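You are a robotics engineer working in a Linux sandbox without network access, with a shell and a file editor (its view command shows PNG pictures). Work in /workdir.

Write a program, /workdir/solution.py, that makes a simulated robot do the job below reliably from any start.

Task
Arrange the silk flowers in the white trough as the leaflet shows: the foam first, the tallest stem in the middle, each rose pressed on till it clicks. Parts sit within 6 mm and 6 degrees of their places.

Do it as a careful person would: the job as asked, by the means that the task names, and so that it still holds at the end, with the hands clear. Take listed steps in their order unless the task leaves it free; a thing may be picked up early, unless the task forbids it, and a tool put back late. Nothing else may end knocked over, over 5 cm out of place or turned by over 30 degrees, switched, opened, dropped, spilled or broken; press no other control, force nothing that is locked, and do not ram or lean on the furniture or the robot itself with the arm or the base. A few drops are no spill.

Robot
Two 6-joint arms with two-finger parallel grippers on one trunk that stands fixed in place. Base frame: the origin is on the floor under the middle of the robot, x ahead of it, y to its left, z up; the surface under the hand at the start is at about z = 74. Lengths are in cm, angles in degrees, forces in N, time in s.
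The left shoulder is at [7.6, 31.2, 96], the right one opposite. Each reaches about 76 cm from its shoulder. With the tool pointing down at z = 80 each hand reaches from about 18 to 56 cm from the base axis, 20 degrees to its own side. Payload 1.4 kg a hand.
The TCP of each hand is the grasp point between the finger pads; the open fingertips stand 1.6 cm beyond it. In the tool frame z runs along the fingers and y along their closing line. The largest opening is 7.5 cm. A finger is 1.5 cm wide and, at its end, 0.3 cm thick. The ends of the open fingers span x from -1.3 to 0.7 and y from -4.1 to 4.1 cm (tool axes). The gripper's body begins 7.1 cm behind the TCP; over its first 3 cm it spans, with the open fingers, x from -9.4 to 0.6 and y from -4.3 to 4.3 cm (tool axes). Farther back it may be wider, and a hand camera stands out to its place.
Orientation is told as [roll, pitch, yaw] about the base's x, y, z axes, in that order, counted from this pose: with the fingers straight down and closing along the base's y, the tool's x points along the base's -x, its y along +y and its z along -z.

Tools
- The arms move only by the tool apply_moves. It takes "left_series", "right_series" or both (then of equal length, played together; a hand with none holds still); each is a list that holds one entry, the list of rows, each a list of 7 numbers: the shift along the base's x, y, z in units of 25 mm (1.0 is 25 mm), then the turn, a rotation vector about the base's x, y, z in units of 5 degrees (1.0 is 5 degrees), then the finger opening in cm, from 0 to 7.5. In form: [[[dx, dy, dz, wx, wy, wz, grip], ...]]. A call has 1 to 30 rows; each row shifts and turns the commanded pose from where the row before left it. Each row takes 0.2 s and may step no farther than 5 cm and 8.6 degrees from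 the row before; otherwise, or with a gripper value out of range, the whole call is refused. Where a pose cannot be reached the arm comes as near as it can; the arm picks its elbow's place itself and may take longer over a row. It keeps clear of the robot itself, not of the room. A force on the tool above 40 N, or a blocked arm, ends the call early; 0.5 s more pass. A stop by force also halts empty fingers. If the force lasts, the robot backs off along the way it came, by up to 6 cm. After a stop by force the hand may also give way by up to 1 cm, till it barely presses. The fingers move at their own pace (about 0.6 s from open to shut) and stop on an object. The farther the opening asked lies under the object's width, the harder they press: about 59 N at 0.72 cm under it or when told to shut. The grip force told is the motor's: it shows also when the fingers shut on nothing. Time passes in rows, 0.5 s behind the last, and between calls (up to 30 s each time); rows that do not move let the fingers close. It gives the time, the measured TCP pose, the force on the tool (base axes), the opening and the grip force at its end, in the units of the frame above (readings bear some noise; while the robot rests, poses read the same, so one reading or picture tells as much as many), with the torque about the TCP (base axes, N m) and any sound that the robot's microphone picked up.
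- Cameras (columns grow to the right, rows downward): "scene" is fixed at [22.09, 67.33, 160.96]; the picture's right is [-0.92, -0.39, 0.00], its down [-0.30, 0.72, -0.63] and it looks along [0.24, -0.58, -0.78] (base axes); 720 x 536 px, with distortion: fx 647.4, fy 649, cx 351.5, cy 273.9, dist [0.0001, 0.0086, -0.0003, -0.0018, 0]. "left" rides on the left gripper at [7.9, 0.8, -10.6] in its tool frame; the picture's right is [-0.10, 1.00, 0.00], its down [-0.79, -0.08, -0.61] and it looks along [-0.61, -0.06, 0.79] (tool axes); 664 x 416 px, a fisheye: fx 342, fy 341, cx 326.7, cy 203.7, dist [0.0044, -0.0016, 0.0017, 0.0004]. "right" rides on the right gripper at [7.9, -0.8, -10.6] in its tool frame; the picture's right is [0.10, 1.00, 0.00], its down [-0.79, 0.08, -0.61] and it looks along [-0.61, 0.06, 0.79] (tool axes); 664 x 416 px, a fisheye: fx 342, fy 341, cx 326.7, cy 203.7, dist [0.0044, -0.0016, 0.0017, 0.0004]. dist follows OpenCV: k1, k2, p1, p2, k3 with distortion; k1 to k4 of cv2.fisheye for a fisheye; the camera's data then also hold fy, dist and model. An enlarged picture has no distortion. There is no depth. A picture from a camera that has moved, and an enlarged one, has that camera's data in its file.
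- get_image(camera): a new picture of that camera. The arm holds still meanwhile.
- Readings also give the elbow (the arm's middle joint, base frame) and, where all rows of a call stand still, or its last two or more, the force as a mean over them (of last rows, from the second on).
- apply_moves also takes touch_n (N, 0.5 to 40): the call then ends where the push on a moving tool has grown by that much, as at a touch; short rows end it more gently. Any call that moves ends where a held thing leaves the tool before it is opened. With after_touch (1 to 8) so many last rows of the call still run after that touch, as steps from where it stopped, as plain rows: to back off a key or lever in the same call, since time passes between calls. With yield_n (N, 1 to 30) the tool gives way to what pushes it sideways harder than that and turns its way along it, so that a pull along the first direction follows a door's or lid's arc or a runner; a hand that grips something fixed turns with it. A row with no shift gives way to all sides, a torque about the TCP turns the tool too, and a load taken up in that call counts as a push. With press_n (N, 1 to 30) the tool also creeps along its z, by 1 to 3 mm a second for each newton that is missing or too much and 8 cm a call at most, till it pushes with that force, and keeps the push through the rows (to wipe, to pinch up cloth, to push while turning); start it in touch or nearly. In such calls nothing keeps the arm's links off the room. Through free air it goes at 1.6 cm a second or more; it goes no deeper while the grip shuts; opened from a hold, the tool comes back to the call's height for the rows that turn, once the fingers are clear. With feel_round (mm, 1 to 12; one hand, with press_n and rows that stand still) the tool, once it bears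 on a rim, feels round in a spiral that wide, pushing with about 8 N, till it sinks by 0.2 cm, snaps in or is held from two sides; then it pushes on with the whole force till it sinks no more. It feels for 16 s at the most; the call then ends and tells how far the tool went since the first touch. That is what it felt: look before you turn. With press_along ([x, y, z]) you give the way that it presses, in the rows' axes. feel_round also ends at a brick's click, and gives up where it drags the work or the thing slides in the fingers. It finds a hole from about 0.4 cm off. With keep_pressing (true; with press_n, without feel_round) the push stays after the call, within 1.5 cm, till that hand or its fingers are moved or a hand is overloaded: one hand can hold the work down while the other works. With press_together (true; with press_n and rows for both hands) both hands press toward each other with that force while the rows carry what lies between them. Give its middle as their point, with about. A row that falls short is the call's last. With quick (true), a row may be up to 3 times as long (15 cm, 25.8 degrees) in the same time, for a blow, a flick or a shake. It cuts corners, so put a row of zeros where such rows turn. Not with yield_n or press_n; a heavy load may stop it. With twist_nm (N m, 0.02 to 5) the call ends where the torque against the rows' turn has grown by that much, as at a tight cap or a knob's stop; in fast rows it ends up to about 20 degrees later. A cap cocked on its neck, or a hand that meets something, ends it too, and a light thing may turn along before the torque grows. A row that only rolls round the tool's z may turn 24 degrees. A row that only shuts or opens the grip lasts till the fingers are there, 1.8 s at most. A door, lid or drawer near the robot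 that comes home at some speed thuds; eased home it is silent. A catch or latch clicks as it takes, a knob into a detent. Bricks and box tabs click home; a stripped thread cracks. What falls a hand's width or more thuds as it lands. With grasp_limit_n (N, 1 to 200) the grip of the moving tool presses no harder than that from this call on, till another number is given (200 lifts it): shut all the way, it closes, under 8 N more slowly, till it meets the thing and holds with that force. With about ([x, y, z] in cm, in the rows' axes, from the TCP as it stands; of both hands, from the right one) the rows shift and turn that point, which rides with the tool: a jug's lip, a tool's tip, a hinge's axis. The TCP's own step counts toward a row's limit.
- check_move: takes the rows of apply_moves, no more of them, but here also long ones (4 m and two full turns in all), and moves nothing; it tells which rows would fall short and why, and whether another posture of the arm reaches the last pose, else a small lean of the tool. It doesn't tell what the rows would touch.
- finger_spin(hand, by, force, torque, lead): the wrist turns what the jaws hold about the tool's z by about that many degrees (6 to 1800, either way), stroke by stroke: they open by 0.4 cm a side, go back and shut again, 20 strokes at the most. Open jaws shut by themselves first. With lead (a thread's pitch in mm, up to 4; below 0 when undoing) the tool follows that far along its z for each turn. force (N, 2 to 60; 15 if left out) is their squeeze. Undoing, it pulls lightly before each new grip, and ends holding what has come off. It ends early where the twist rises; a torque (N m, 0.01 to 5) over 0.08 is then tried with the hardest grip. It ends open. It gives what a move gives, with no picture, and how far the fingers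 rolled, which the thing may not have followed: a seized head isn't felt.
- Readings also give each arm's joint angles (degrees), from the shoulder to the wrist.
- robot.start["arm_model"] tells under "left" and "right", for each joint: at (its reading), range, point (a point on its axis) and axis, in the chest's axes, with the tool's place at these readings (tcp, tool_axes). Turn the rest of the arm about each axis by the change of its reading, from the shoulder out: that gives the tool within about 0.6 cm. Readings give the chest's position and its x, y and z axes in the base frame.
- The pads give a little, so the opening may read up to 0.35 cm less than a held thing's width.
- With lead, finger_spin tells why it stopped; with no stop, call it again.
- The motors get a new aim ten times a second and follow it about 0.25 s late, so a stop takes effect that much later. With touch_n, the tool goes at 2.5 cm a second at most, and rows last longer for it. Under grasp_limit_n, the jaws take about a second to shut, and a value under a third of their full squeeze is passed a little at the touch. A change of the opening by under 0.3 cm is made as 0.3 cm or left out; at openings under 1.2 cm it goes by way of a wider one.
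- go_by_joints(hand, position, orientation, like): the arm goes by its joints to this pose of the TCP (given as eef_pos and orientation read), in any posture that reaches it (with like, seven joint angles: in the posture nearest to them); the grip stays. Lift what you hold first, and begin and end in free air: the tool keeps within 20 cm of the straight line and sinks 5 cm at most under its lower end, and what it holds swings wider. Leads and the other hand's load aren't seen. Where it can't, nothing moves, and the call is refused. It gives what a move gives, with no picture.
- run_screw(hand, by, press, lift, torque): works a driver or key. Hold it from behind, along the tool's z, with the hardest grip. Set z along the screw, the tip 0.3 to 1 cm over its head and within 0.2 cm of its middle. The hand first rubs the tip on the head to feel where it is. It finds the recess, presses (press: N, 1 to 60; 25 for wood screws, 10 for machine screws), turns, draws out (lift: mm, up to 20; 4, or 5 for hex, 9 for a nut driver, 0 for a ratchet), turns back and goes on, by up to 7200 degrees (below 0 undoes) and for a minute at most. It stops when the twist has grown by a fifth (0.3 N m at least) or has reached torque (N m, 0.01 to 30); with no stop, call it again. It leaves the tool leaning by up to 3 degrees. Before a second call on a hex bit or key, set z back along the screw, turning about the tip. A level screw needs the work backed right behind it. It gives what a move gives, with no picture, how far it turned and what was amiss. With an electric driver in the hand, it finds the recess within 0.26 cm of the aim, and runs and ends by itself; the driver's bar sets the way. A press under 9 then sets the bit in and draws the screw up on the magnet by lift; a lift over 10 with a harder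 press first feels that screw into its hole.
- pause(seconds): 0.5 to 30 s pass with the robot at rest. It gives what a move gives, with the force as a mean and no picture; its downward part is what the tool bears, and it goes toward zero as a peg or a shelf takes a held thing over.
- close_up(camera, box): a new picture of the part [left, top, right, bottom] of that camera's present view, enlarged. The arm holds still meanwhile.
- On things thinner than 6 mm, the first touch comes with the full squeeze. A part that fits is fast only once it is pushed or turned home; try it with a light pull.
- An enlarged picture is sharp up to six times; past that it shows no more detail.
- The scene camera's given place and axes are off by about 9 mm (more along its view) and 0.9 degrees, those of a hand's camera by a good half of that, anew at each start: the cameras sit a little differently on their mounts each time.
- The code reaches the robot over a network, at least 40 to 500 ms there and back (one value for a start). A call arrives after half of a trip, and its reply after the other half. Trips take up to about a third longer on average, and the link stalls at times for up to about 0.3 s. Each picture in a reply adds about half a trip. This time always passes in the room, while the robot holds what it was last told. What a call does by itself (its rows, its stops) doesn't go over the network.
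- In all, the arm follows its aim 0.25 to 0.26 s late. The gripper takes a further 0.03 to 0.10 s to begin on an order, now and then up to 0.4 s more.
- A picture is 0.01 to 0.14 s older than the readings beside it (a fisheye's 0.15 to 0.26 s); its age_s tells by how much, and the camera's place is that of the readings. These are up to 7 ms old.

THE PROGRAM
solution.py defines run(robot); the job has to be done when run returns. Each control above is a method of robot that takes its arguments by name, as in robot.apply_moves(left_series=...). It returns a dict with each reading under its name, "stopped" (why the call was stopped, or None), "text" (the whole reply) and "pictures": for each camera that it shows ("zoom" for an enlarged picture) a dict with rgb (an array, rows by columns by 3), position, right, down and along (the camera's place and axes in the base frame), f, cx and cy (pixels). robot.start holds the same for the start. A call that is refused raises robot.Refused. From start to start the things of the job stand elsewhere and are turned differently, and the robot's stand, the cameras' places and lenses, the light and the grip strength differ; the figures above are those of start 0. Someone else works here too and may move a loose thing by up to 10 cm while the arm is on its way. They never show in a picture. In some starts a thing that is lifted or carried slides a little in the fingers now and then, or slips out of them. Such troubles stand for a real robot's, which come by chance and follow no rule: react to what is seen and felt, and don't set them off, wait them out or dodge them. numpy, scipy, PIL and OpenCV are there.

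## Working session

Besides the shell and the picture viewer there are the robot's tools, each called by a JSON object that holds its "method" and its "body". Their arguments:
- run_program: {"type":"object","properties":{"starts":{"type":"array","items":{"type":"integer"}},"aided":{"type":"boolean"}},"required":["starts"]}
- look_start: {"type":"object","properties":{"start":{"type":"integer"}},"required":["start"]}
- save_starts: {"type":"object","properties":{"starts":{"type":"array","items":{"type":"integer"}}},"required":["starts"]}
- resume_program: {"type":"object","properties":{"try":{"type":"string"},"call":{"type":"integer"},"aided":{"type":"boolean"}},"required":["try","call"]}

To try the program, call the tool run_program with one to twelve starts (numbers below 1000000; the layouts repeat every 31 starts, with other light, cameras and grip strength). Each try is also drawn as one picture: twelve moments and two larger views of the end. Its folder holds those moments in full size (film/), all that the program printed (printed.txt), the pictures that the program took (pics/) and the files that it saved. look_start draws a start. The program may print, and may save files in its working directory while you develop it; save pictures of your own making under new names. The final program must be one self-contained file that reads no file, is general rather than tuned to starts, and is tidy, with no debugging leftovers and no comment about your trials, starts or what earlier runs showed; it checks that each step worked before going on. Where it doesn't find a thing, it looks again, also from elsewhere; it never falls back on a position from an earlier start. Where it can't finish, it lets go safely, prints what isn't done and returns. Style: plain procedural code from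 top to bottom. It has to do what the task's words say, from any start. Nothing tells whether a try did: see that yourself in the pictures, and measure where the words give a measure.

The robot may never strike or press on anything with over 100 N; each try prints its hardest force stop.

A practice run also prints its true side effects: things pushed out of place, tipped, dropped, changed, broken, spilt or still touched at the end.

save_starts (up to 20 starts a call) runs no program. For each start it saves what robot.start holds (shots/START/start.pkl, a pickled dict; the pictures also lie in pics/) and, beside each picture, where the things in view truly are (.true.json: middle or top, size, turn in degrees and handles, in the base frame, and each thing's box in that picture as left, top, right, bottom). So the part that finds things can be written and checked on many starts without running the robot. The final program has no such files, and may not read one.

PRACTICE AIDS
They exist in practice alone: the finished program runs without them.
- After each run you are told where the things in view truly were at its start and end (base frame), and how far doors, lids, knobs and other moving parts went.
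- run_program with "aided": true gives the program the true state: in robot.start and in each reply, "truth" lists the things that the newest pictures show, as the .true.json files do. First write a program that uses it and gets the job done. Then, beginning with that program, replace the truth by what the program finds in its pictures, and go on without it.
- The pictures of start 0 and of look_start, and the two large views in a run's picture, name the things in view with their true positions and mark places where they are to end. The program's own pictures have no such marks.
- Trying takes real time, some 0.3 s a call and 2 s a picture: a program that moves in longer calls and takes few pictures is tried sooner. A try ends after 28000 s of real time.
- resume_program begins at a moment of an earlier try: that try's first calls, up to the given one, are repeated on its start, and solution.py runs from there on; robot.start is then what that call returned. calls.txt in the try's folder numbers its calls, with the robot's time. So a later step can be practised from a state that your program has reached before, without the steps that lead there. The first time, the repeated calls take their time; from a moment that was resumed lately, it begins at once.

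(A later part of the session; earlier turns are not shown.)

{"method": "run_program", "body": {"starts": [26,27,28,29,30]}}

```text
start 26: the program ran to its end; ended at 1600 s after 1196 calls; force stops 0; side effects: none; picture: runs/064_start26/film.png
truly, at the start (base frame, cm): white trough middle [49.7, 4.1, 76.9], turned -90.0 degrees; foam block middle [37.4, -1.4, 77.3], turned -90.0 degrees; short stem middle [48.0, 40.8, 80.7], turned -114.0 degrees; medium stem middle [53.9, 42.3, 82.5], turned -114.0 degrees; tall stem middle [48.1, 28.3, 84.3], turned -114.0 degrees; medium stem middle [51.2, 35.2, 82.5], turned -114.0 degrees; short stem middle [44.9, 34.0, 80.7], turned -114.0 degrees; leaf sprig middle [45.1, 46.3, 81.8], turned -114.0 degrees; leaf sprig middle [39.0, 32.7, 81.8], turned -114.0 degrees; blue silk rose middle [51.5, -32.0, 77.4], turned -70.0 degrees; white silk rose middle [59.7, -32.7, 77.4], turned -70.0 degrees; pink silk rose middle [49.1, -25.4, 77.4], turned -70.0 degrees; white silk rose middle [54.9, -19.6, 77.4], turned -70.0 degrees; blue silk rose middle [57.3, -26.2, 77.4], turned -70.0 degrees; stem stand middle [46.9, 37.2, 76.1], turned -114.0 degrees; flower head stand middle [53.6, -27.5, 75.1], turned -70.0 degrees
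truly, at the end (base frame, cm): white trough middle [49.7, 4.1, 76.9], turned -90.0 degrees; foam block middle [49.8, 4.0, 78.0], turned -90.0 degrees; short stem middle [49.6, 13.3, 83.1], turned -150.0 degrees; medium stem middle [49.7, 8.6, 84.9], turned -153.0 degrees; tall stem middle [49.7, 4.0, 86.7], turned -144.0 degrees; medium stem middle [49.8, -0.6, 84.9], turned -80.0 degrees; short stem middle [49.8, -5.2, 83.1], turned -42.0 degrees; leaf sprig middle [49.7, 17.2, 84.1], turned -89.0 degrees; leaf sprig middle [49.7, -9.3, 84.2], turned -174.0 degrees; blue silk rose middle [49.5, 13.4, 89.6], turned -41.0 degrees; white silk rose middle [49.8, -0.6, 93.2], turned -39.0 degrees; pink silk rose middle [49.7, 4.0, 96.8], turned -23.0 degrees; white silk rose middle [49.7, 8.6, 93.2], turned -89.0 degrees; blue silk rose middle [49.8, -5.2, 89.6], turned -37.0 degrees; stem stand middle [46.9, 37.2, 76.1], turned -114.0 degrees; flower head stand middle [53.2, -27.6, 75.1], turned -70.0 degrees
The flowers are arranged.

start 27: the program ran to its end; ended at 887 s after 707 calls; force stops 0; side effects: none; picture: runs/064_start27/film.png
truly, at the start (base frame, cm): white trough middle [49.7, 4.1, 76.9], turned -90.0 degrees; foam block middle [37.1, -0.1, 77.3], turned -90.0 degrees; short stem middle [45.8, 42.7, 80.7], turned -65.0 degrees; medium stem middle [48.6, 48.1, 82.5], turned -66.0 degrees; tall stem middle [55.3, 34.6, 84.3], turned -66.0 degrees; medium stem middle [52.1, 41.4, 82.5], turned -66.0 degrees; short stem middle [48.9, 35.8, 80.7], turned -65.0 degrees; leaf sprig middle [39.7, 44.2, 81.8], turned -65.0 degrees; leaf sprig middle [46.0, 30.6, 81.8], turned -65.0 degrees; blue silk rose middle [53.4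, -30.9, 77.4], turned -121.0 degrees; white silk rose middle [58.1, -37.8, 77.4], turned -121.0 degrees; pink silk rose middle [57.0, -24.9, 77.4], turned -121.0 degrees; white silk rose middle [65.3, -25.8, 77.4], turned -121.0 degrees; blue silk rose middle [61.7, -31.8, 77.4], turned -121.0 degrees; stem stand middle [47.8, 39.5, 76.1], turned -65.0 degrees; flower head stand middle [58.2, -29.7, 75.1], turned -121.0 degrees
truly, at the end (base frame, cm): white trough middle [49.7, 4.1, 76.9], turned -90.0 degrees; foam block middle [49.8, 4.2, 78.0], turned -90.0 degrees; short stem middle [49.6, 13.3, 83.1], turned -98.0 degrees; medium stem middle [49.7, 8.8, 84.9], turned -113.0 degrees; tall stem middle [50.0, 4.0, 86.7], turned -99.0 degrees; medium stem middle [49.7, -0.4, 84.9], turned -66.0 degrees; short stem middle [49.7, -5.1, 83.1], turned -43.0 degrees; leaf sprig middle [39.7, 44.2, 81.8], turned -65.0 degrees; leaf sprig middle [46.0, 30.6, 81.8], turned -65.0 degrees; blue silk rose middle [49.5, -5.3, 89.6], turned -83.0 degrees; white silk rose middle [57.8, -37.1, 77.4], turned -118.0 degrees; pink silk rose middle [56.6, -24.6, 77.5], turned -121.0 degrees; white silk rose middle [62.8, -25.9, 77.1], turned -83.0 degrees; blue silk rose middle [49.5, 13.1, 89.6], turned -83.0 degrees; stem stand middle [47.8, 39.5, 76.1], turned -65.0 degrees; flower head stand middle [58.3, -29.1, 75.1], turned -123.0 degrees
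Trouble: the white rose is not in the hand.
Trouble: the white rose is not in the hand.
Trouble: the white rose is not in the hand.
Trouble: the white rose is not in the hand.
Trouble: the white rose is not in the hand.
Trouble: the white rose is not in the hand.
Not done: white rose, white rose, pink rose, check of the roses, leaf sprig, leaf sprig, check of the roses.

start 28: the program ran to its end; ended at 1496 s after 1085 calls; force stops 0; side effects: none; picture: runs/064_start28/film.png
truly, at the start (base frame, cm): white trough middle [47.2, 3.2, 76.9], turned -106.0 degrees; foam block middle [36.7, 4.1, 77.3], turned -90.0 degrees; short stem middle [54.3, 40.6, 80.7], turned -98.0 degrees; medium stem middle [59.6, 43.7, 82.5], turned -98.0 degrees; tall stem middle [58.0, 28.7, 84.3], turned -98.0 degrees; medium stem middle [59.0, 36.2, 82.5], turned -98.0 degrees; short stem middle [53.3, 33.1, 80.7], turned -98.0 degrees; leaf sprig middle [50.0, 45.1, 81.8], turned -98.0 degrees; leaf sprig middle [48.0, 30.2, 81.8], turned -98.0 degrees; blue silk rose middle [47.6, -33.0, 77.4], turned -76.0 degrees; white silk rose middle [55.7, -34.5, 77.4], turned -76.0 degrees; pink silk rose middle [45.9, -26.2, 77.4], turned -76.0 degrees; white silk rose middle [52.3, -20.9, 77.4], turned -76.0 degrees; blue silk rose middle [54.0, -27.7, 77.4], turned -76.0 degrees; flower head stand middle [50.1, -28.7, 75.1], turned -76.0 degrees; stem stand middle [54.3, 36.8, 76.1], turned -98.0 degrees
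truly, at the end (base frame, cm): white trough middle [47.2, 3.2, 76.9], turned -106.0 degrees; foam block middle [47.1, 3.3, 78.0], turned -106.0 degrees; short stem middle [49.7, 12.2, 83.1], turned -159.0 degrees; medium stem middle [48.3, 7.7, 84.9], turned -150.0 degrees; tall stem middle [47.1, 3.2, 86.7], turned -133.0 degrees; medium stem middle [45.9, -1.1, 84.9], turned -97.0 degrees; short stem middle [44.6, -5.5, 83.1], turned -53.0 degrees; leaf sprig middle [51.0, 16.1, 84.2], turned -69.0 degrees; leaf sprig middle [43.6, -9.3, 84.2], turned -170.0 degrees; blue silk rose middle [49.7, 12.2, 89.6], turned -55.0 degrees; white silk rose middle [48.3, 7.7, 93.2], turned -24.0 degrees; pink silk rose middle [47.1, 3.2, 96.8], turned -40.0 degrees; white silk rose middle [45.9, -1.1, 93.2], turned -42.0 degrees; blue silk rose middle [44.6, -5.5, 89.6], turned -50.0 degrees; flower head stand middle [49.9, -28.7, 75.1], turned -76.0 degrees; stem stand middle [54.3, 36.8, 76.1], turned -98.0 degrees
The flowers are arranged.

start 29: the program ran to its end; ended at 1754 s after 1128 calls; force stops 0; side effects: none; picture: runs/064_start29/film.png
truly, at the start (base frame, cm): white trough middle [49.7, 4.1, 76.9], turned -90.0 degrees; foam block middle [37.2, 5.1, 77.3], turned -88.0 degrees; short stem middle [47.4, 43.6, 80.7], turned -76.0 degrees; medium stem middle [51.1, 48.5, 82.5], turned -76.0 degrees; tall stem middle [55.3, 34.0, 84.3], turned -76.0 degrees; medium stem middle [53.4, 41.3, 82.5], turned -76.0 degrees; short stem middle [49.3, 36.4, 80.7], turned -76.0 degrees; leaf sprig middle [41.7, 46.2, 81.8], turned -76.0 degrees; leaf sprig middle [45.5, 31.7, 81.8], turned -76.0 degrees; blue silk rose middle [47.7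, -30.4, 77.4], turned -114.0 degrees; white silk rose middle [53.1, -36.7, 77.4], turned -114.0 degrees; pink silk rose middle [50.5, -24.0, 77.4], turned -114.0 degrees; white silk rose middle [58.8, -23.9, 77.4], turned -114.0 degrees; blue silk rose middle [55.9, -30.3, 77.4], turned -114.0 degrees; flower head stand middle [52.3, -28.7, 75.1], turned -114.0 degrees; stem stand middle [48.8, 40.1, 76.1], turned -76.0 degrees
truly, at the end (base frame, cm): white trough middle [49.7, 4.1, 76.9], turned -90.0 degrees; foam block middle [49.7, 4.1, 78.0], turned -90.0 degrees; short stem middle [49.7, 13.2, 83.1], turned 164.0 degrees; medium stem middle [49.6, 8.6, 84.9], turned -168.0 degrees; tall stem middle [49.6, 4.0, 86.7], turned -117.0 degrees; medium stem middle [49.6, -0.5, 84.9], turned -83.0 degrees; short stem middle [49.6, -5.2, 83.1], turned -31.0 degrees; leaf sprig middle [49.6, 17.3, 84.1], turned -56.0 degrees; leaf sprig middle [49.6, -9.3, 84.2], turned -130.0 degrees; blue silk rose middle [49.7, 13.2, 89.6], turned -87.0 degrees; white silk rose middle [49.6, 8.6, 93.2], turned -66.0 degrees; pink silk rose middle [49.6, 4.0, 96.8], turned -71.0 degrees; white silk rose middle [49.6, -0.5, 93.2], turned -106.0 degrees; blue silk rose middle [49.6, -5.2, 89.6], turned -33.0 degrees; flower head stand middle [52.1, -28.7, 75.1], turned -114.0 degrees; stem stand middle [48.8, 40.1, 76.1], turned -76.0 degrees
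The flowers are arranged.

start 30: the program ran to its end; ended at 1867 s after 1178 calls; force stops 0; side effects: none; picture: runs/064_start30/film.png
truly, at the start (base frame, cm): white trough middle [49.7, 4.1, 76.9], turned -90.0 degrees; foam block middle [36.4, -1.0, 77.3], turned -87.0 degrees; short stem middle [52.4, 41.8, 80.7], turned -68.0 degrees; medium stem middle [55.5, 47.0, 82.5], turned -68.0 degrees; tall stem middle [61.5, 33.2, 84.3], turned -68.0 degrees; medium stem middle [58.7, 40.2, 82.5], turned -68.0 degrees; short stem middle [55.2, 34.8, 80.7], turned -68.0 degrees; leaf sprig middle [46.5, 43.6, 81.8], turned -68.0 degrees; leaf sprig middle [52.0, 29.7, 81.8], turned -68.0 degrees; blue silk rose middle [45.1, -36.0, 77.4], turned -67.0 degrees; white silk rose middle [53.3, -36.3, 77.4], turned -67.0 degrees; pink silk rose middle [42.3, -29.6, 77.4], turned -67.0 degrees; white silk rose middle [47.8, -23.4, 77.4], turned -67.0 degrees; blue silk rose middle [50.6, -29.8, 77.4], turned -67.0 degrees; flower head stand middle [46.9, -31.4, 75.1], turned -67.0 degrees; stem stand middle [54.3, 38.5, 76.1], turned -68.0 degrees
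truly, at the end (base frame, cm): white trough middle [49.7, 4.1, 76.9], turned -90.0 degrees; foam block middle [49.7, 4.1, 78.0], turned -90.0 degrees; short stem middle [49.7, 13.3, 83.1], turned 155.0 degrees; medium stem middle [49.7, 8.7, 84.9], turned -113.0 degrees; tall stem middle [49.7, 4.0, 86.7], turned -101.0 degrees; medium stem middle [49.7, -0.5, 84.9], turned -64.0 degrees; short stem middle [49.7, -5.2, 83.1], turned -46.0 degrees; leaf sprig middle [49.7, 17.2, 84.1], turned -38.0 degrees; leaf sprig middle [49.7, -9.2, 84.1], turned -124.0 degrees; blue silk rose middle [49.7, 13.3, 89.6], turned -61.0 degrees; white silk rose middle [49.7, 8.7, 93.2], turned -79.0 degrees; pink silk rose middle [49.7, 4.0, 96.8], turned -51.0 degrees; white silk rose middle [49.7, -0.5, 93.2], turned -25.0 degrees; blue silk rose middle [49.7, -5.2, 89.6], turned -42.0 degrees; flower head stand middle [46.7, -31.5, 75.1], turned -67.0 degrees; stem stand middle [54.3, 38.5, 76.1], turned -68.0 degrees
Trouble: the foam is not where it was.
The flowers are arranged.
```

View /workdir/runs/064_start27/film.png

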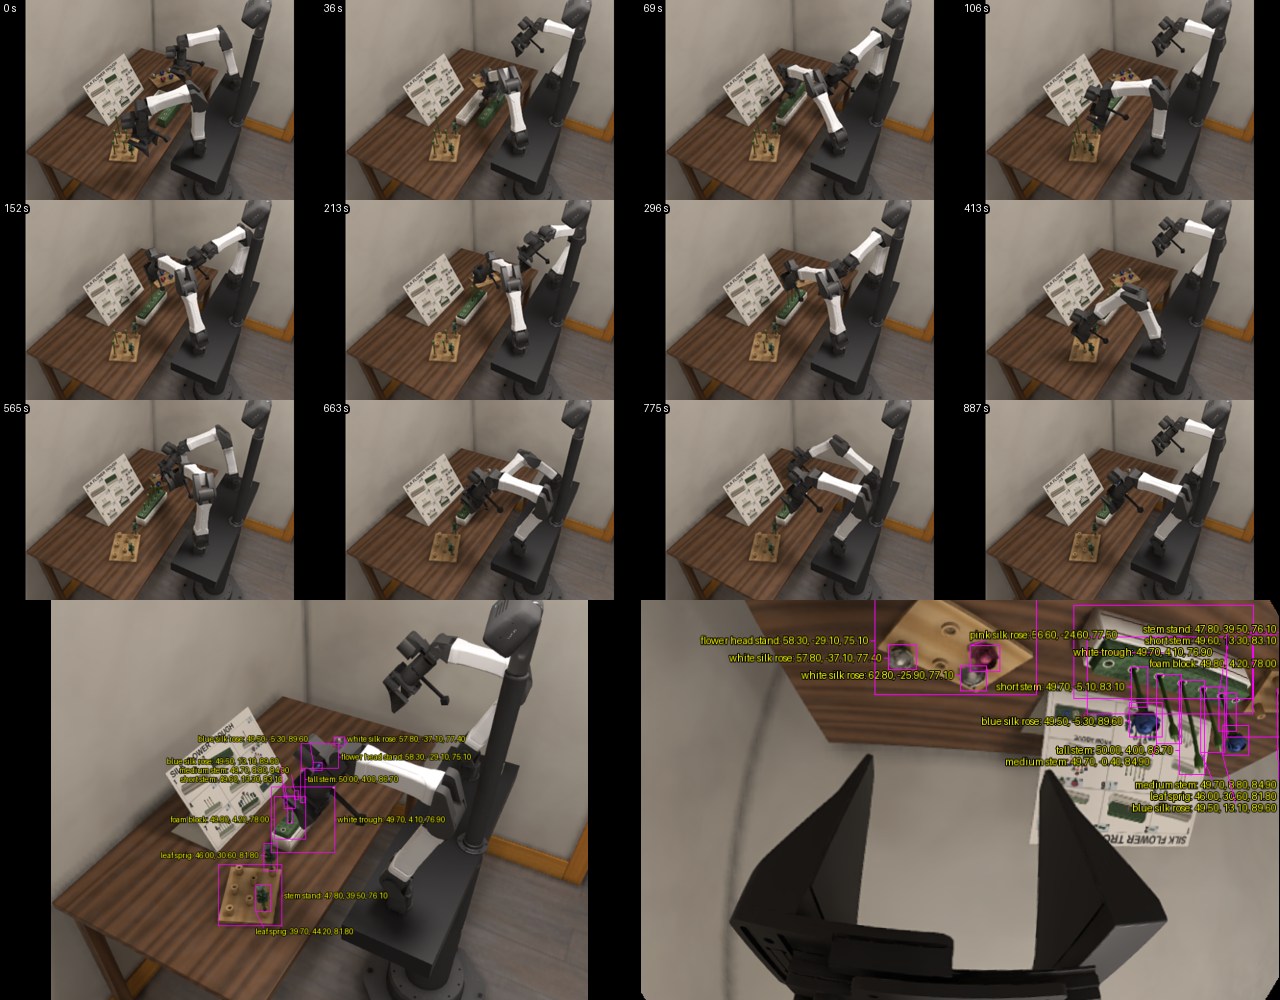

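```bash
cd /workdir; ls runs/064_start27/pics | grep png | tail -26 | tr '\n' ' '; grep -n "get_image" runs/064_start27/calls.txt | tail -22 | tr '\n' ';'; python3 - <<'E'
import glob,cv2,numpy as np
fs=[f for f in sorted(glob.glob('/workdir/runs/064_start27/pics/*right.png'))][-12:]
ims=[cv2.imread(f)[::-1,::-1].copy() for f in fs[:6]]
for i,f in zip(ims,fs): cv2.putText(i,f[-13:],(5,20),0,.6,(255,0,255),2)
cv2.imwrite('/workdir/tmp/a.png',np.vstack([np.hstack(ims[k:k+2]) for k in (0,2,4)]))
E
```

```text
555_zoom.png 561_zoom.png 562_zoom.png 599_zoom.png 602_zoom.png 611_zoom.png 614_zoom.png 621_zoom.png 624_zoom.png 630_right.png 634_right.png 648_left.png 654_right.png 658_right.png 672_left.png 677_right.png 681_right.png 695_left.png 700_right.png 704_right.png 719_left.png 724_right.png 728_right.png 742_left.png 748_right.png 752_right.png 384:384 476.5 s get_image;395:395 493.0 s get_image;470:470 574.0 s get_image;474:474 579.8 s get_image;484:484 599.8 s get_image;578:578 703.2 s get_image;582:582 709.2 s get_image;596:596 729.7 s get_image;601:601 735.3 s get_image;605:605 741.3 s get_image;619:619 761.5 s get_image;624:624 767.1 s get_image;628:628 772.8 s get_image;641:641 792.6 s get_image;646:646 798.0 s get_image;650:650 804.2 s get_image;664:664 825.0 s get_image;669:669 831.0 s get_image;673:673 837.0 s get_image;687:687 857.6 s get_image;692:692 863.6 s get_image;696:696 869.6 s get_image;
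```

View /workdir/tmp/a.png

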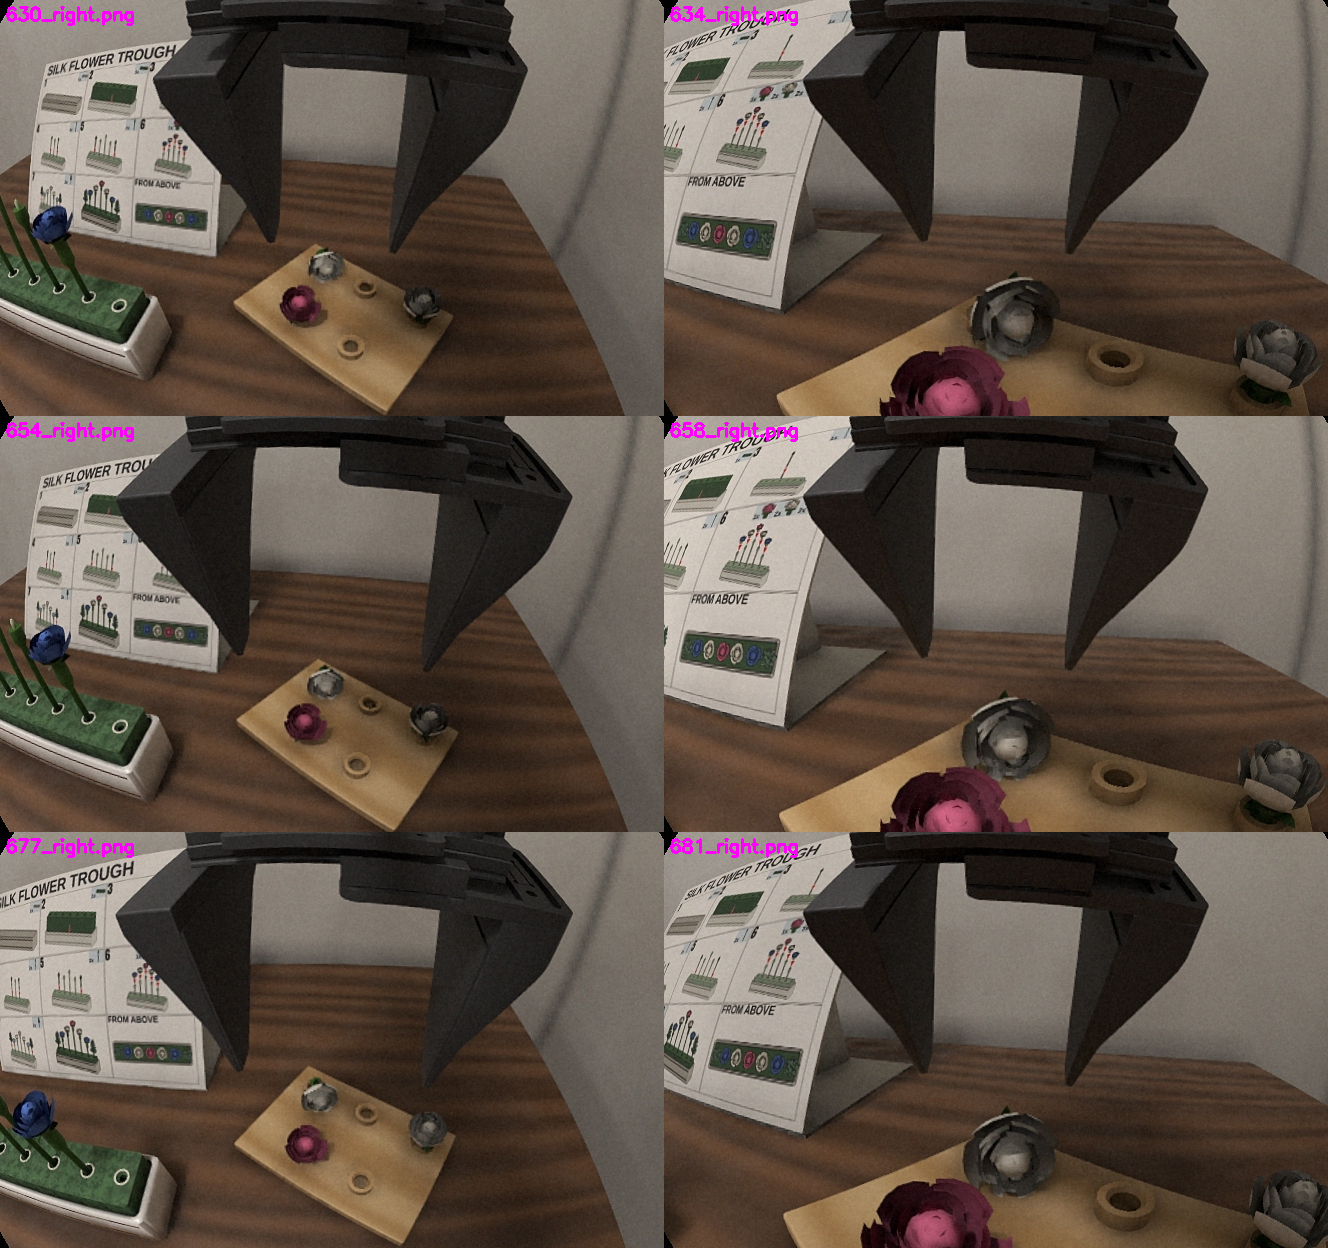

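```bash
cd /workdir; ls; ls runs | tail -12; ls runs/064_start27; wc -l src/*.py solution.py; cat dev/why.py; sed -n 375,500p runs/064_start27/calls.txt | cut -c1-150
```

```text
dev
pics
runs
shots
solution.py
src
start0
tmp
063_start53
063_start54
063_start76
063_start77
063_start78
063_start79
063_start84
064_start26
064_start27
064_start28
064_start29
064_start30
calls.txt
film
film.png
pics
printed.txt
solution.py
    77 src/a_head.py
   108 src/b_shapes.py
   295 src/c_vision.py
   164 src/d_motion.py
   146 src/e_world.py
   204 src/f_look.py
   437 src/g_steps.py
   154 src/h_run.py
  1569 solution.py
  3154 total
# why.py cols scale RUN:n,n ...  (n negative: counted back from the last fitted view)
exec(open('/workdir/dev/sv.py').read().split("if __name__")[0])
ims=[];labels=[]
for a in sys.argv[3:]:
    r,ns=a.split(':');r=r.replace('/','_start')
    last=max(int(os.path.basename(f)[1:4]) for f in glob.glob(f'{rundir(r)}/f[0-9]*.pkl'))
    for n in ns.split(','):
        n=int(n);n=n if n>0 else last+n
        im=shown(r,n);ims.append(im);labels.append(f'{r[4:]} {n}')
montage(ims,int(sys.argv[1]),sc=float(sys.argv[2]),labels=labels)
375 462.6 s check_move
376 465.6 s apply_moves
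377 467.2 s apply_moves
378 467.3 s check_move
379 470.5 s apply_moves
380 470.6 s get_image
381 473.9 s apply_moves
382 474.0 s check_move
383 476.4 s apply_moves
384 476.5 s get_image
385 478.5 s apply_moves
386 479.5 s apply_moves
387 480.5 s apply_moves
388 482.1 s apply_moves
389 483.5 s apply_moves
390 485.2 s apply_moves
391 485.7 s check_move
392 489.4 s apply_moves
393 489.6 s check_move
394 493.0 s apply_moves
395 493.0 s get_image
396 493.2 s close_up
397 493.5 s close_up
398 495.0 s apply_moves
399 496.0 s apply_moves
400 496.9 s apply_moves
401 497.9 s apply_moves
402 498.9 s apply_moves
403 500.0 s apply_moves
404 501.0 s apply_moves
405 501.1 s close_up
406 501.3 s close_up
407 502.7 s apply_moves
408 503.7 s apply_moves
409 504.7 s apply_moves
410 505.6 s apply_moves
411 506.6 s apply_moves
412 507.8 s apply_moves
413 509.0 s apply_moves
414 510.2 s apply_moves
415 511.4 s apply_moves
416 512.4 s apply_moves
417 512.4 s close_up
418 512.7 s close_up
419 513.1 s check_move
420 516.5 s apply_moves
421 517.9 s apply_moves
422 519.3 s apply_moves
423 520.7 s apply_moves
424 522.0 s apply_moves
425 523.4 s apply_moves
426 524.8 s apply_moves
427 526.2 s apply_moves
428 527.6 s apply_moves
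429 529.0 s apply_moves
430 530.3 s apply_moves
431 531.7 s apply_moves
432 533.1 s apply_moves
433 534.5 s apply_moves
434 536.1 s apply_moves
435 537.7 s apply_moves
436 539.2 s apply_moves
437 540.8 s apply_moves
438 542.4 s apply_moves
439 542.6 s check_move
440 545.6 s apply_moves
441 545.7 s close_up
442 546.1 s check_move
443 548.2 s apply_moves
444 548.3 s close_up
445 549.6 s apply_moves
446 550.6 s apply_moves
447 551.6 s apply_moves
448 552.5 s apply_moves
449 553.5 s apply_moves
450 553.7 s check_move
451 555.1 s apply_moves
452 555.2 s close_up
453 555.5 s check_move
454 557.5 s apply_moves
455 557.5 s close_up
456 559.1 s apply_moves
457 560.4 s apply_moves
458 561.8 s apply_moves
459 563.2 s apply_moves
460 563.3 s check_move
461 564.9 s apply_moves
462 565.0 s close_up
463 565.2 s check_move
464 567.4 s apply_moves
465 567.5 s close_up
466 567.9 s check_move
467 570.8 s apply_moves
468 571.0 s check_move
469 574.0 s apply_moves
470 574.0 s get_image
471 576.8 s apply_moves
472 576.9 s check_move
473 579.7 s apply_moves
474 579.8 s get_image
475 582.4 s apply_moves
476 583.3 s apply_moves
477 585.1 s apply_moves
478 586.6 s apply_moves
479 588.4 s apply_moves
480 590.8 s check_move
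481 596.8 s apply_moves
482 596.9 s check_move
483 599.7 s apply_moves
484 599.8 s get_image
485 600.0 s close_up
486 600.2 s close_up
487 602.0 s apply_moves
488 602.9 s apply_moves
489 603.9 s apply_moves
490 604.0 s close_up
491 604.4 s close_up
492 605.8 s apply_moves
493 606.8 s apply_moves
494 607.7 s apply_moves
495 608.7 s apply_moves
496 609.7 s apply_moves
497 610.7 s apply_moves
498 610.7 s close_up
499 611.0 s close_up
500 612.1 s apply_moves
```

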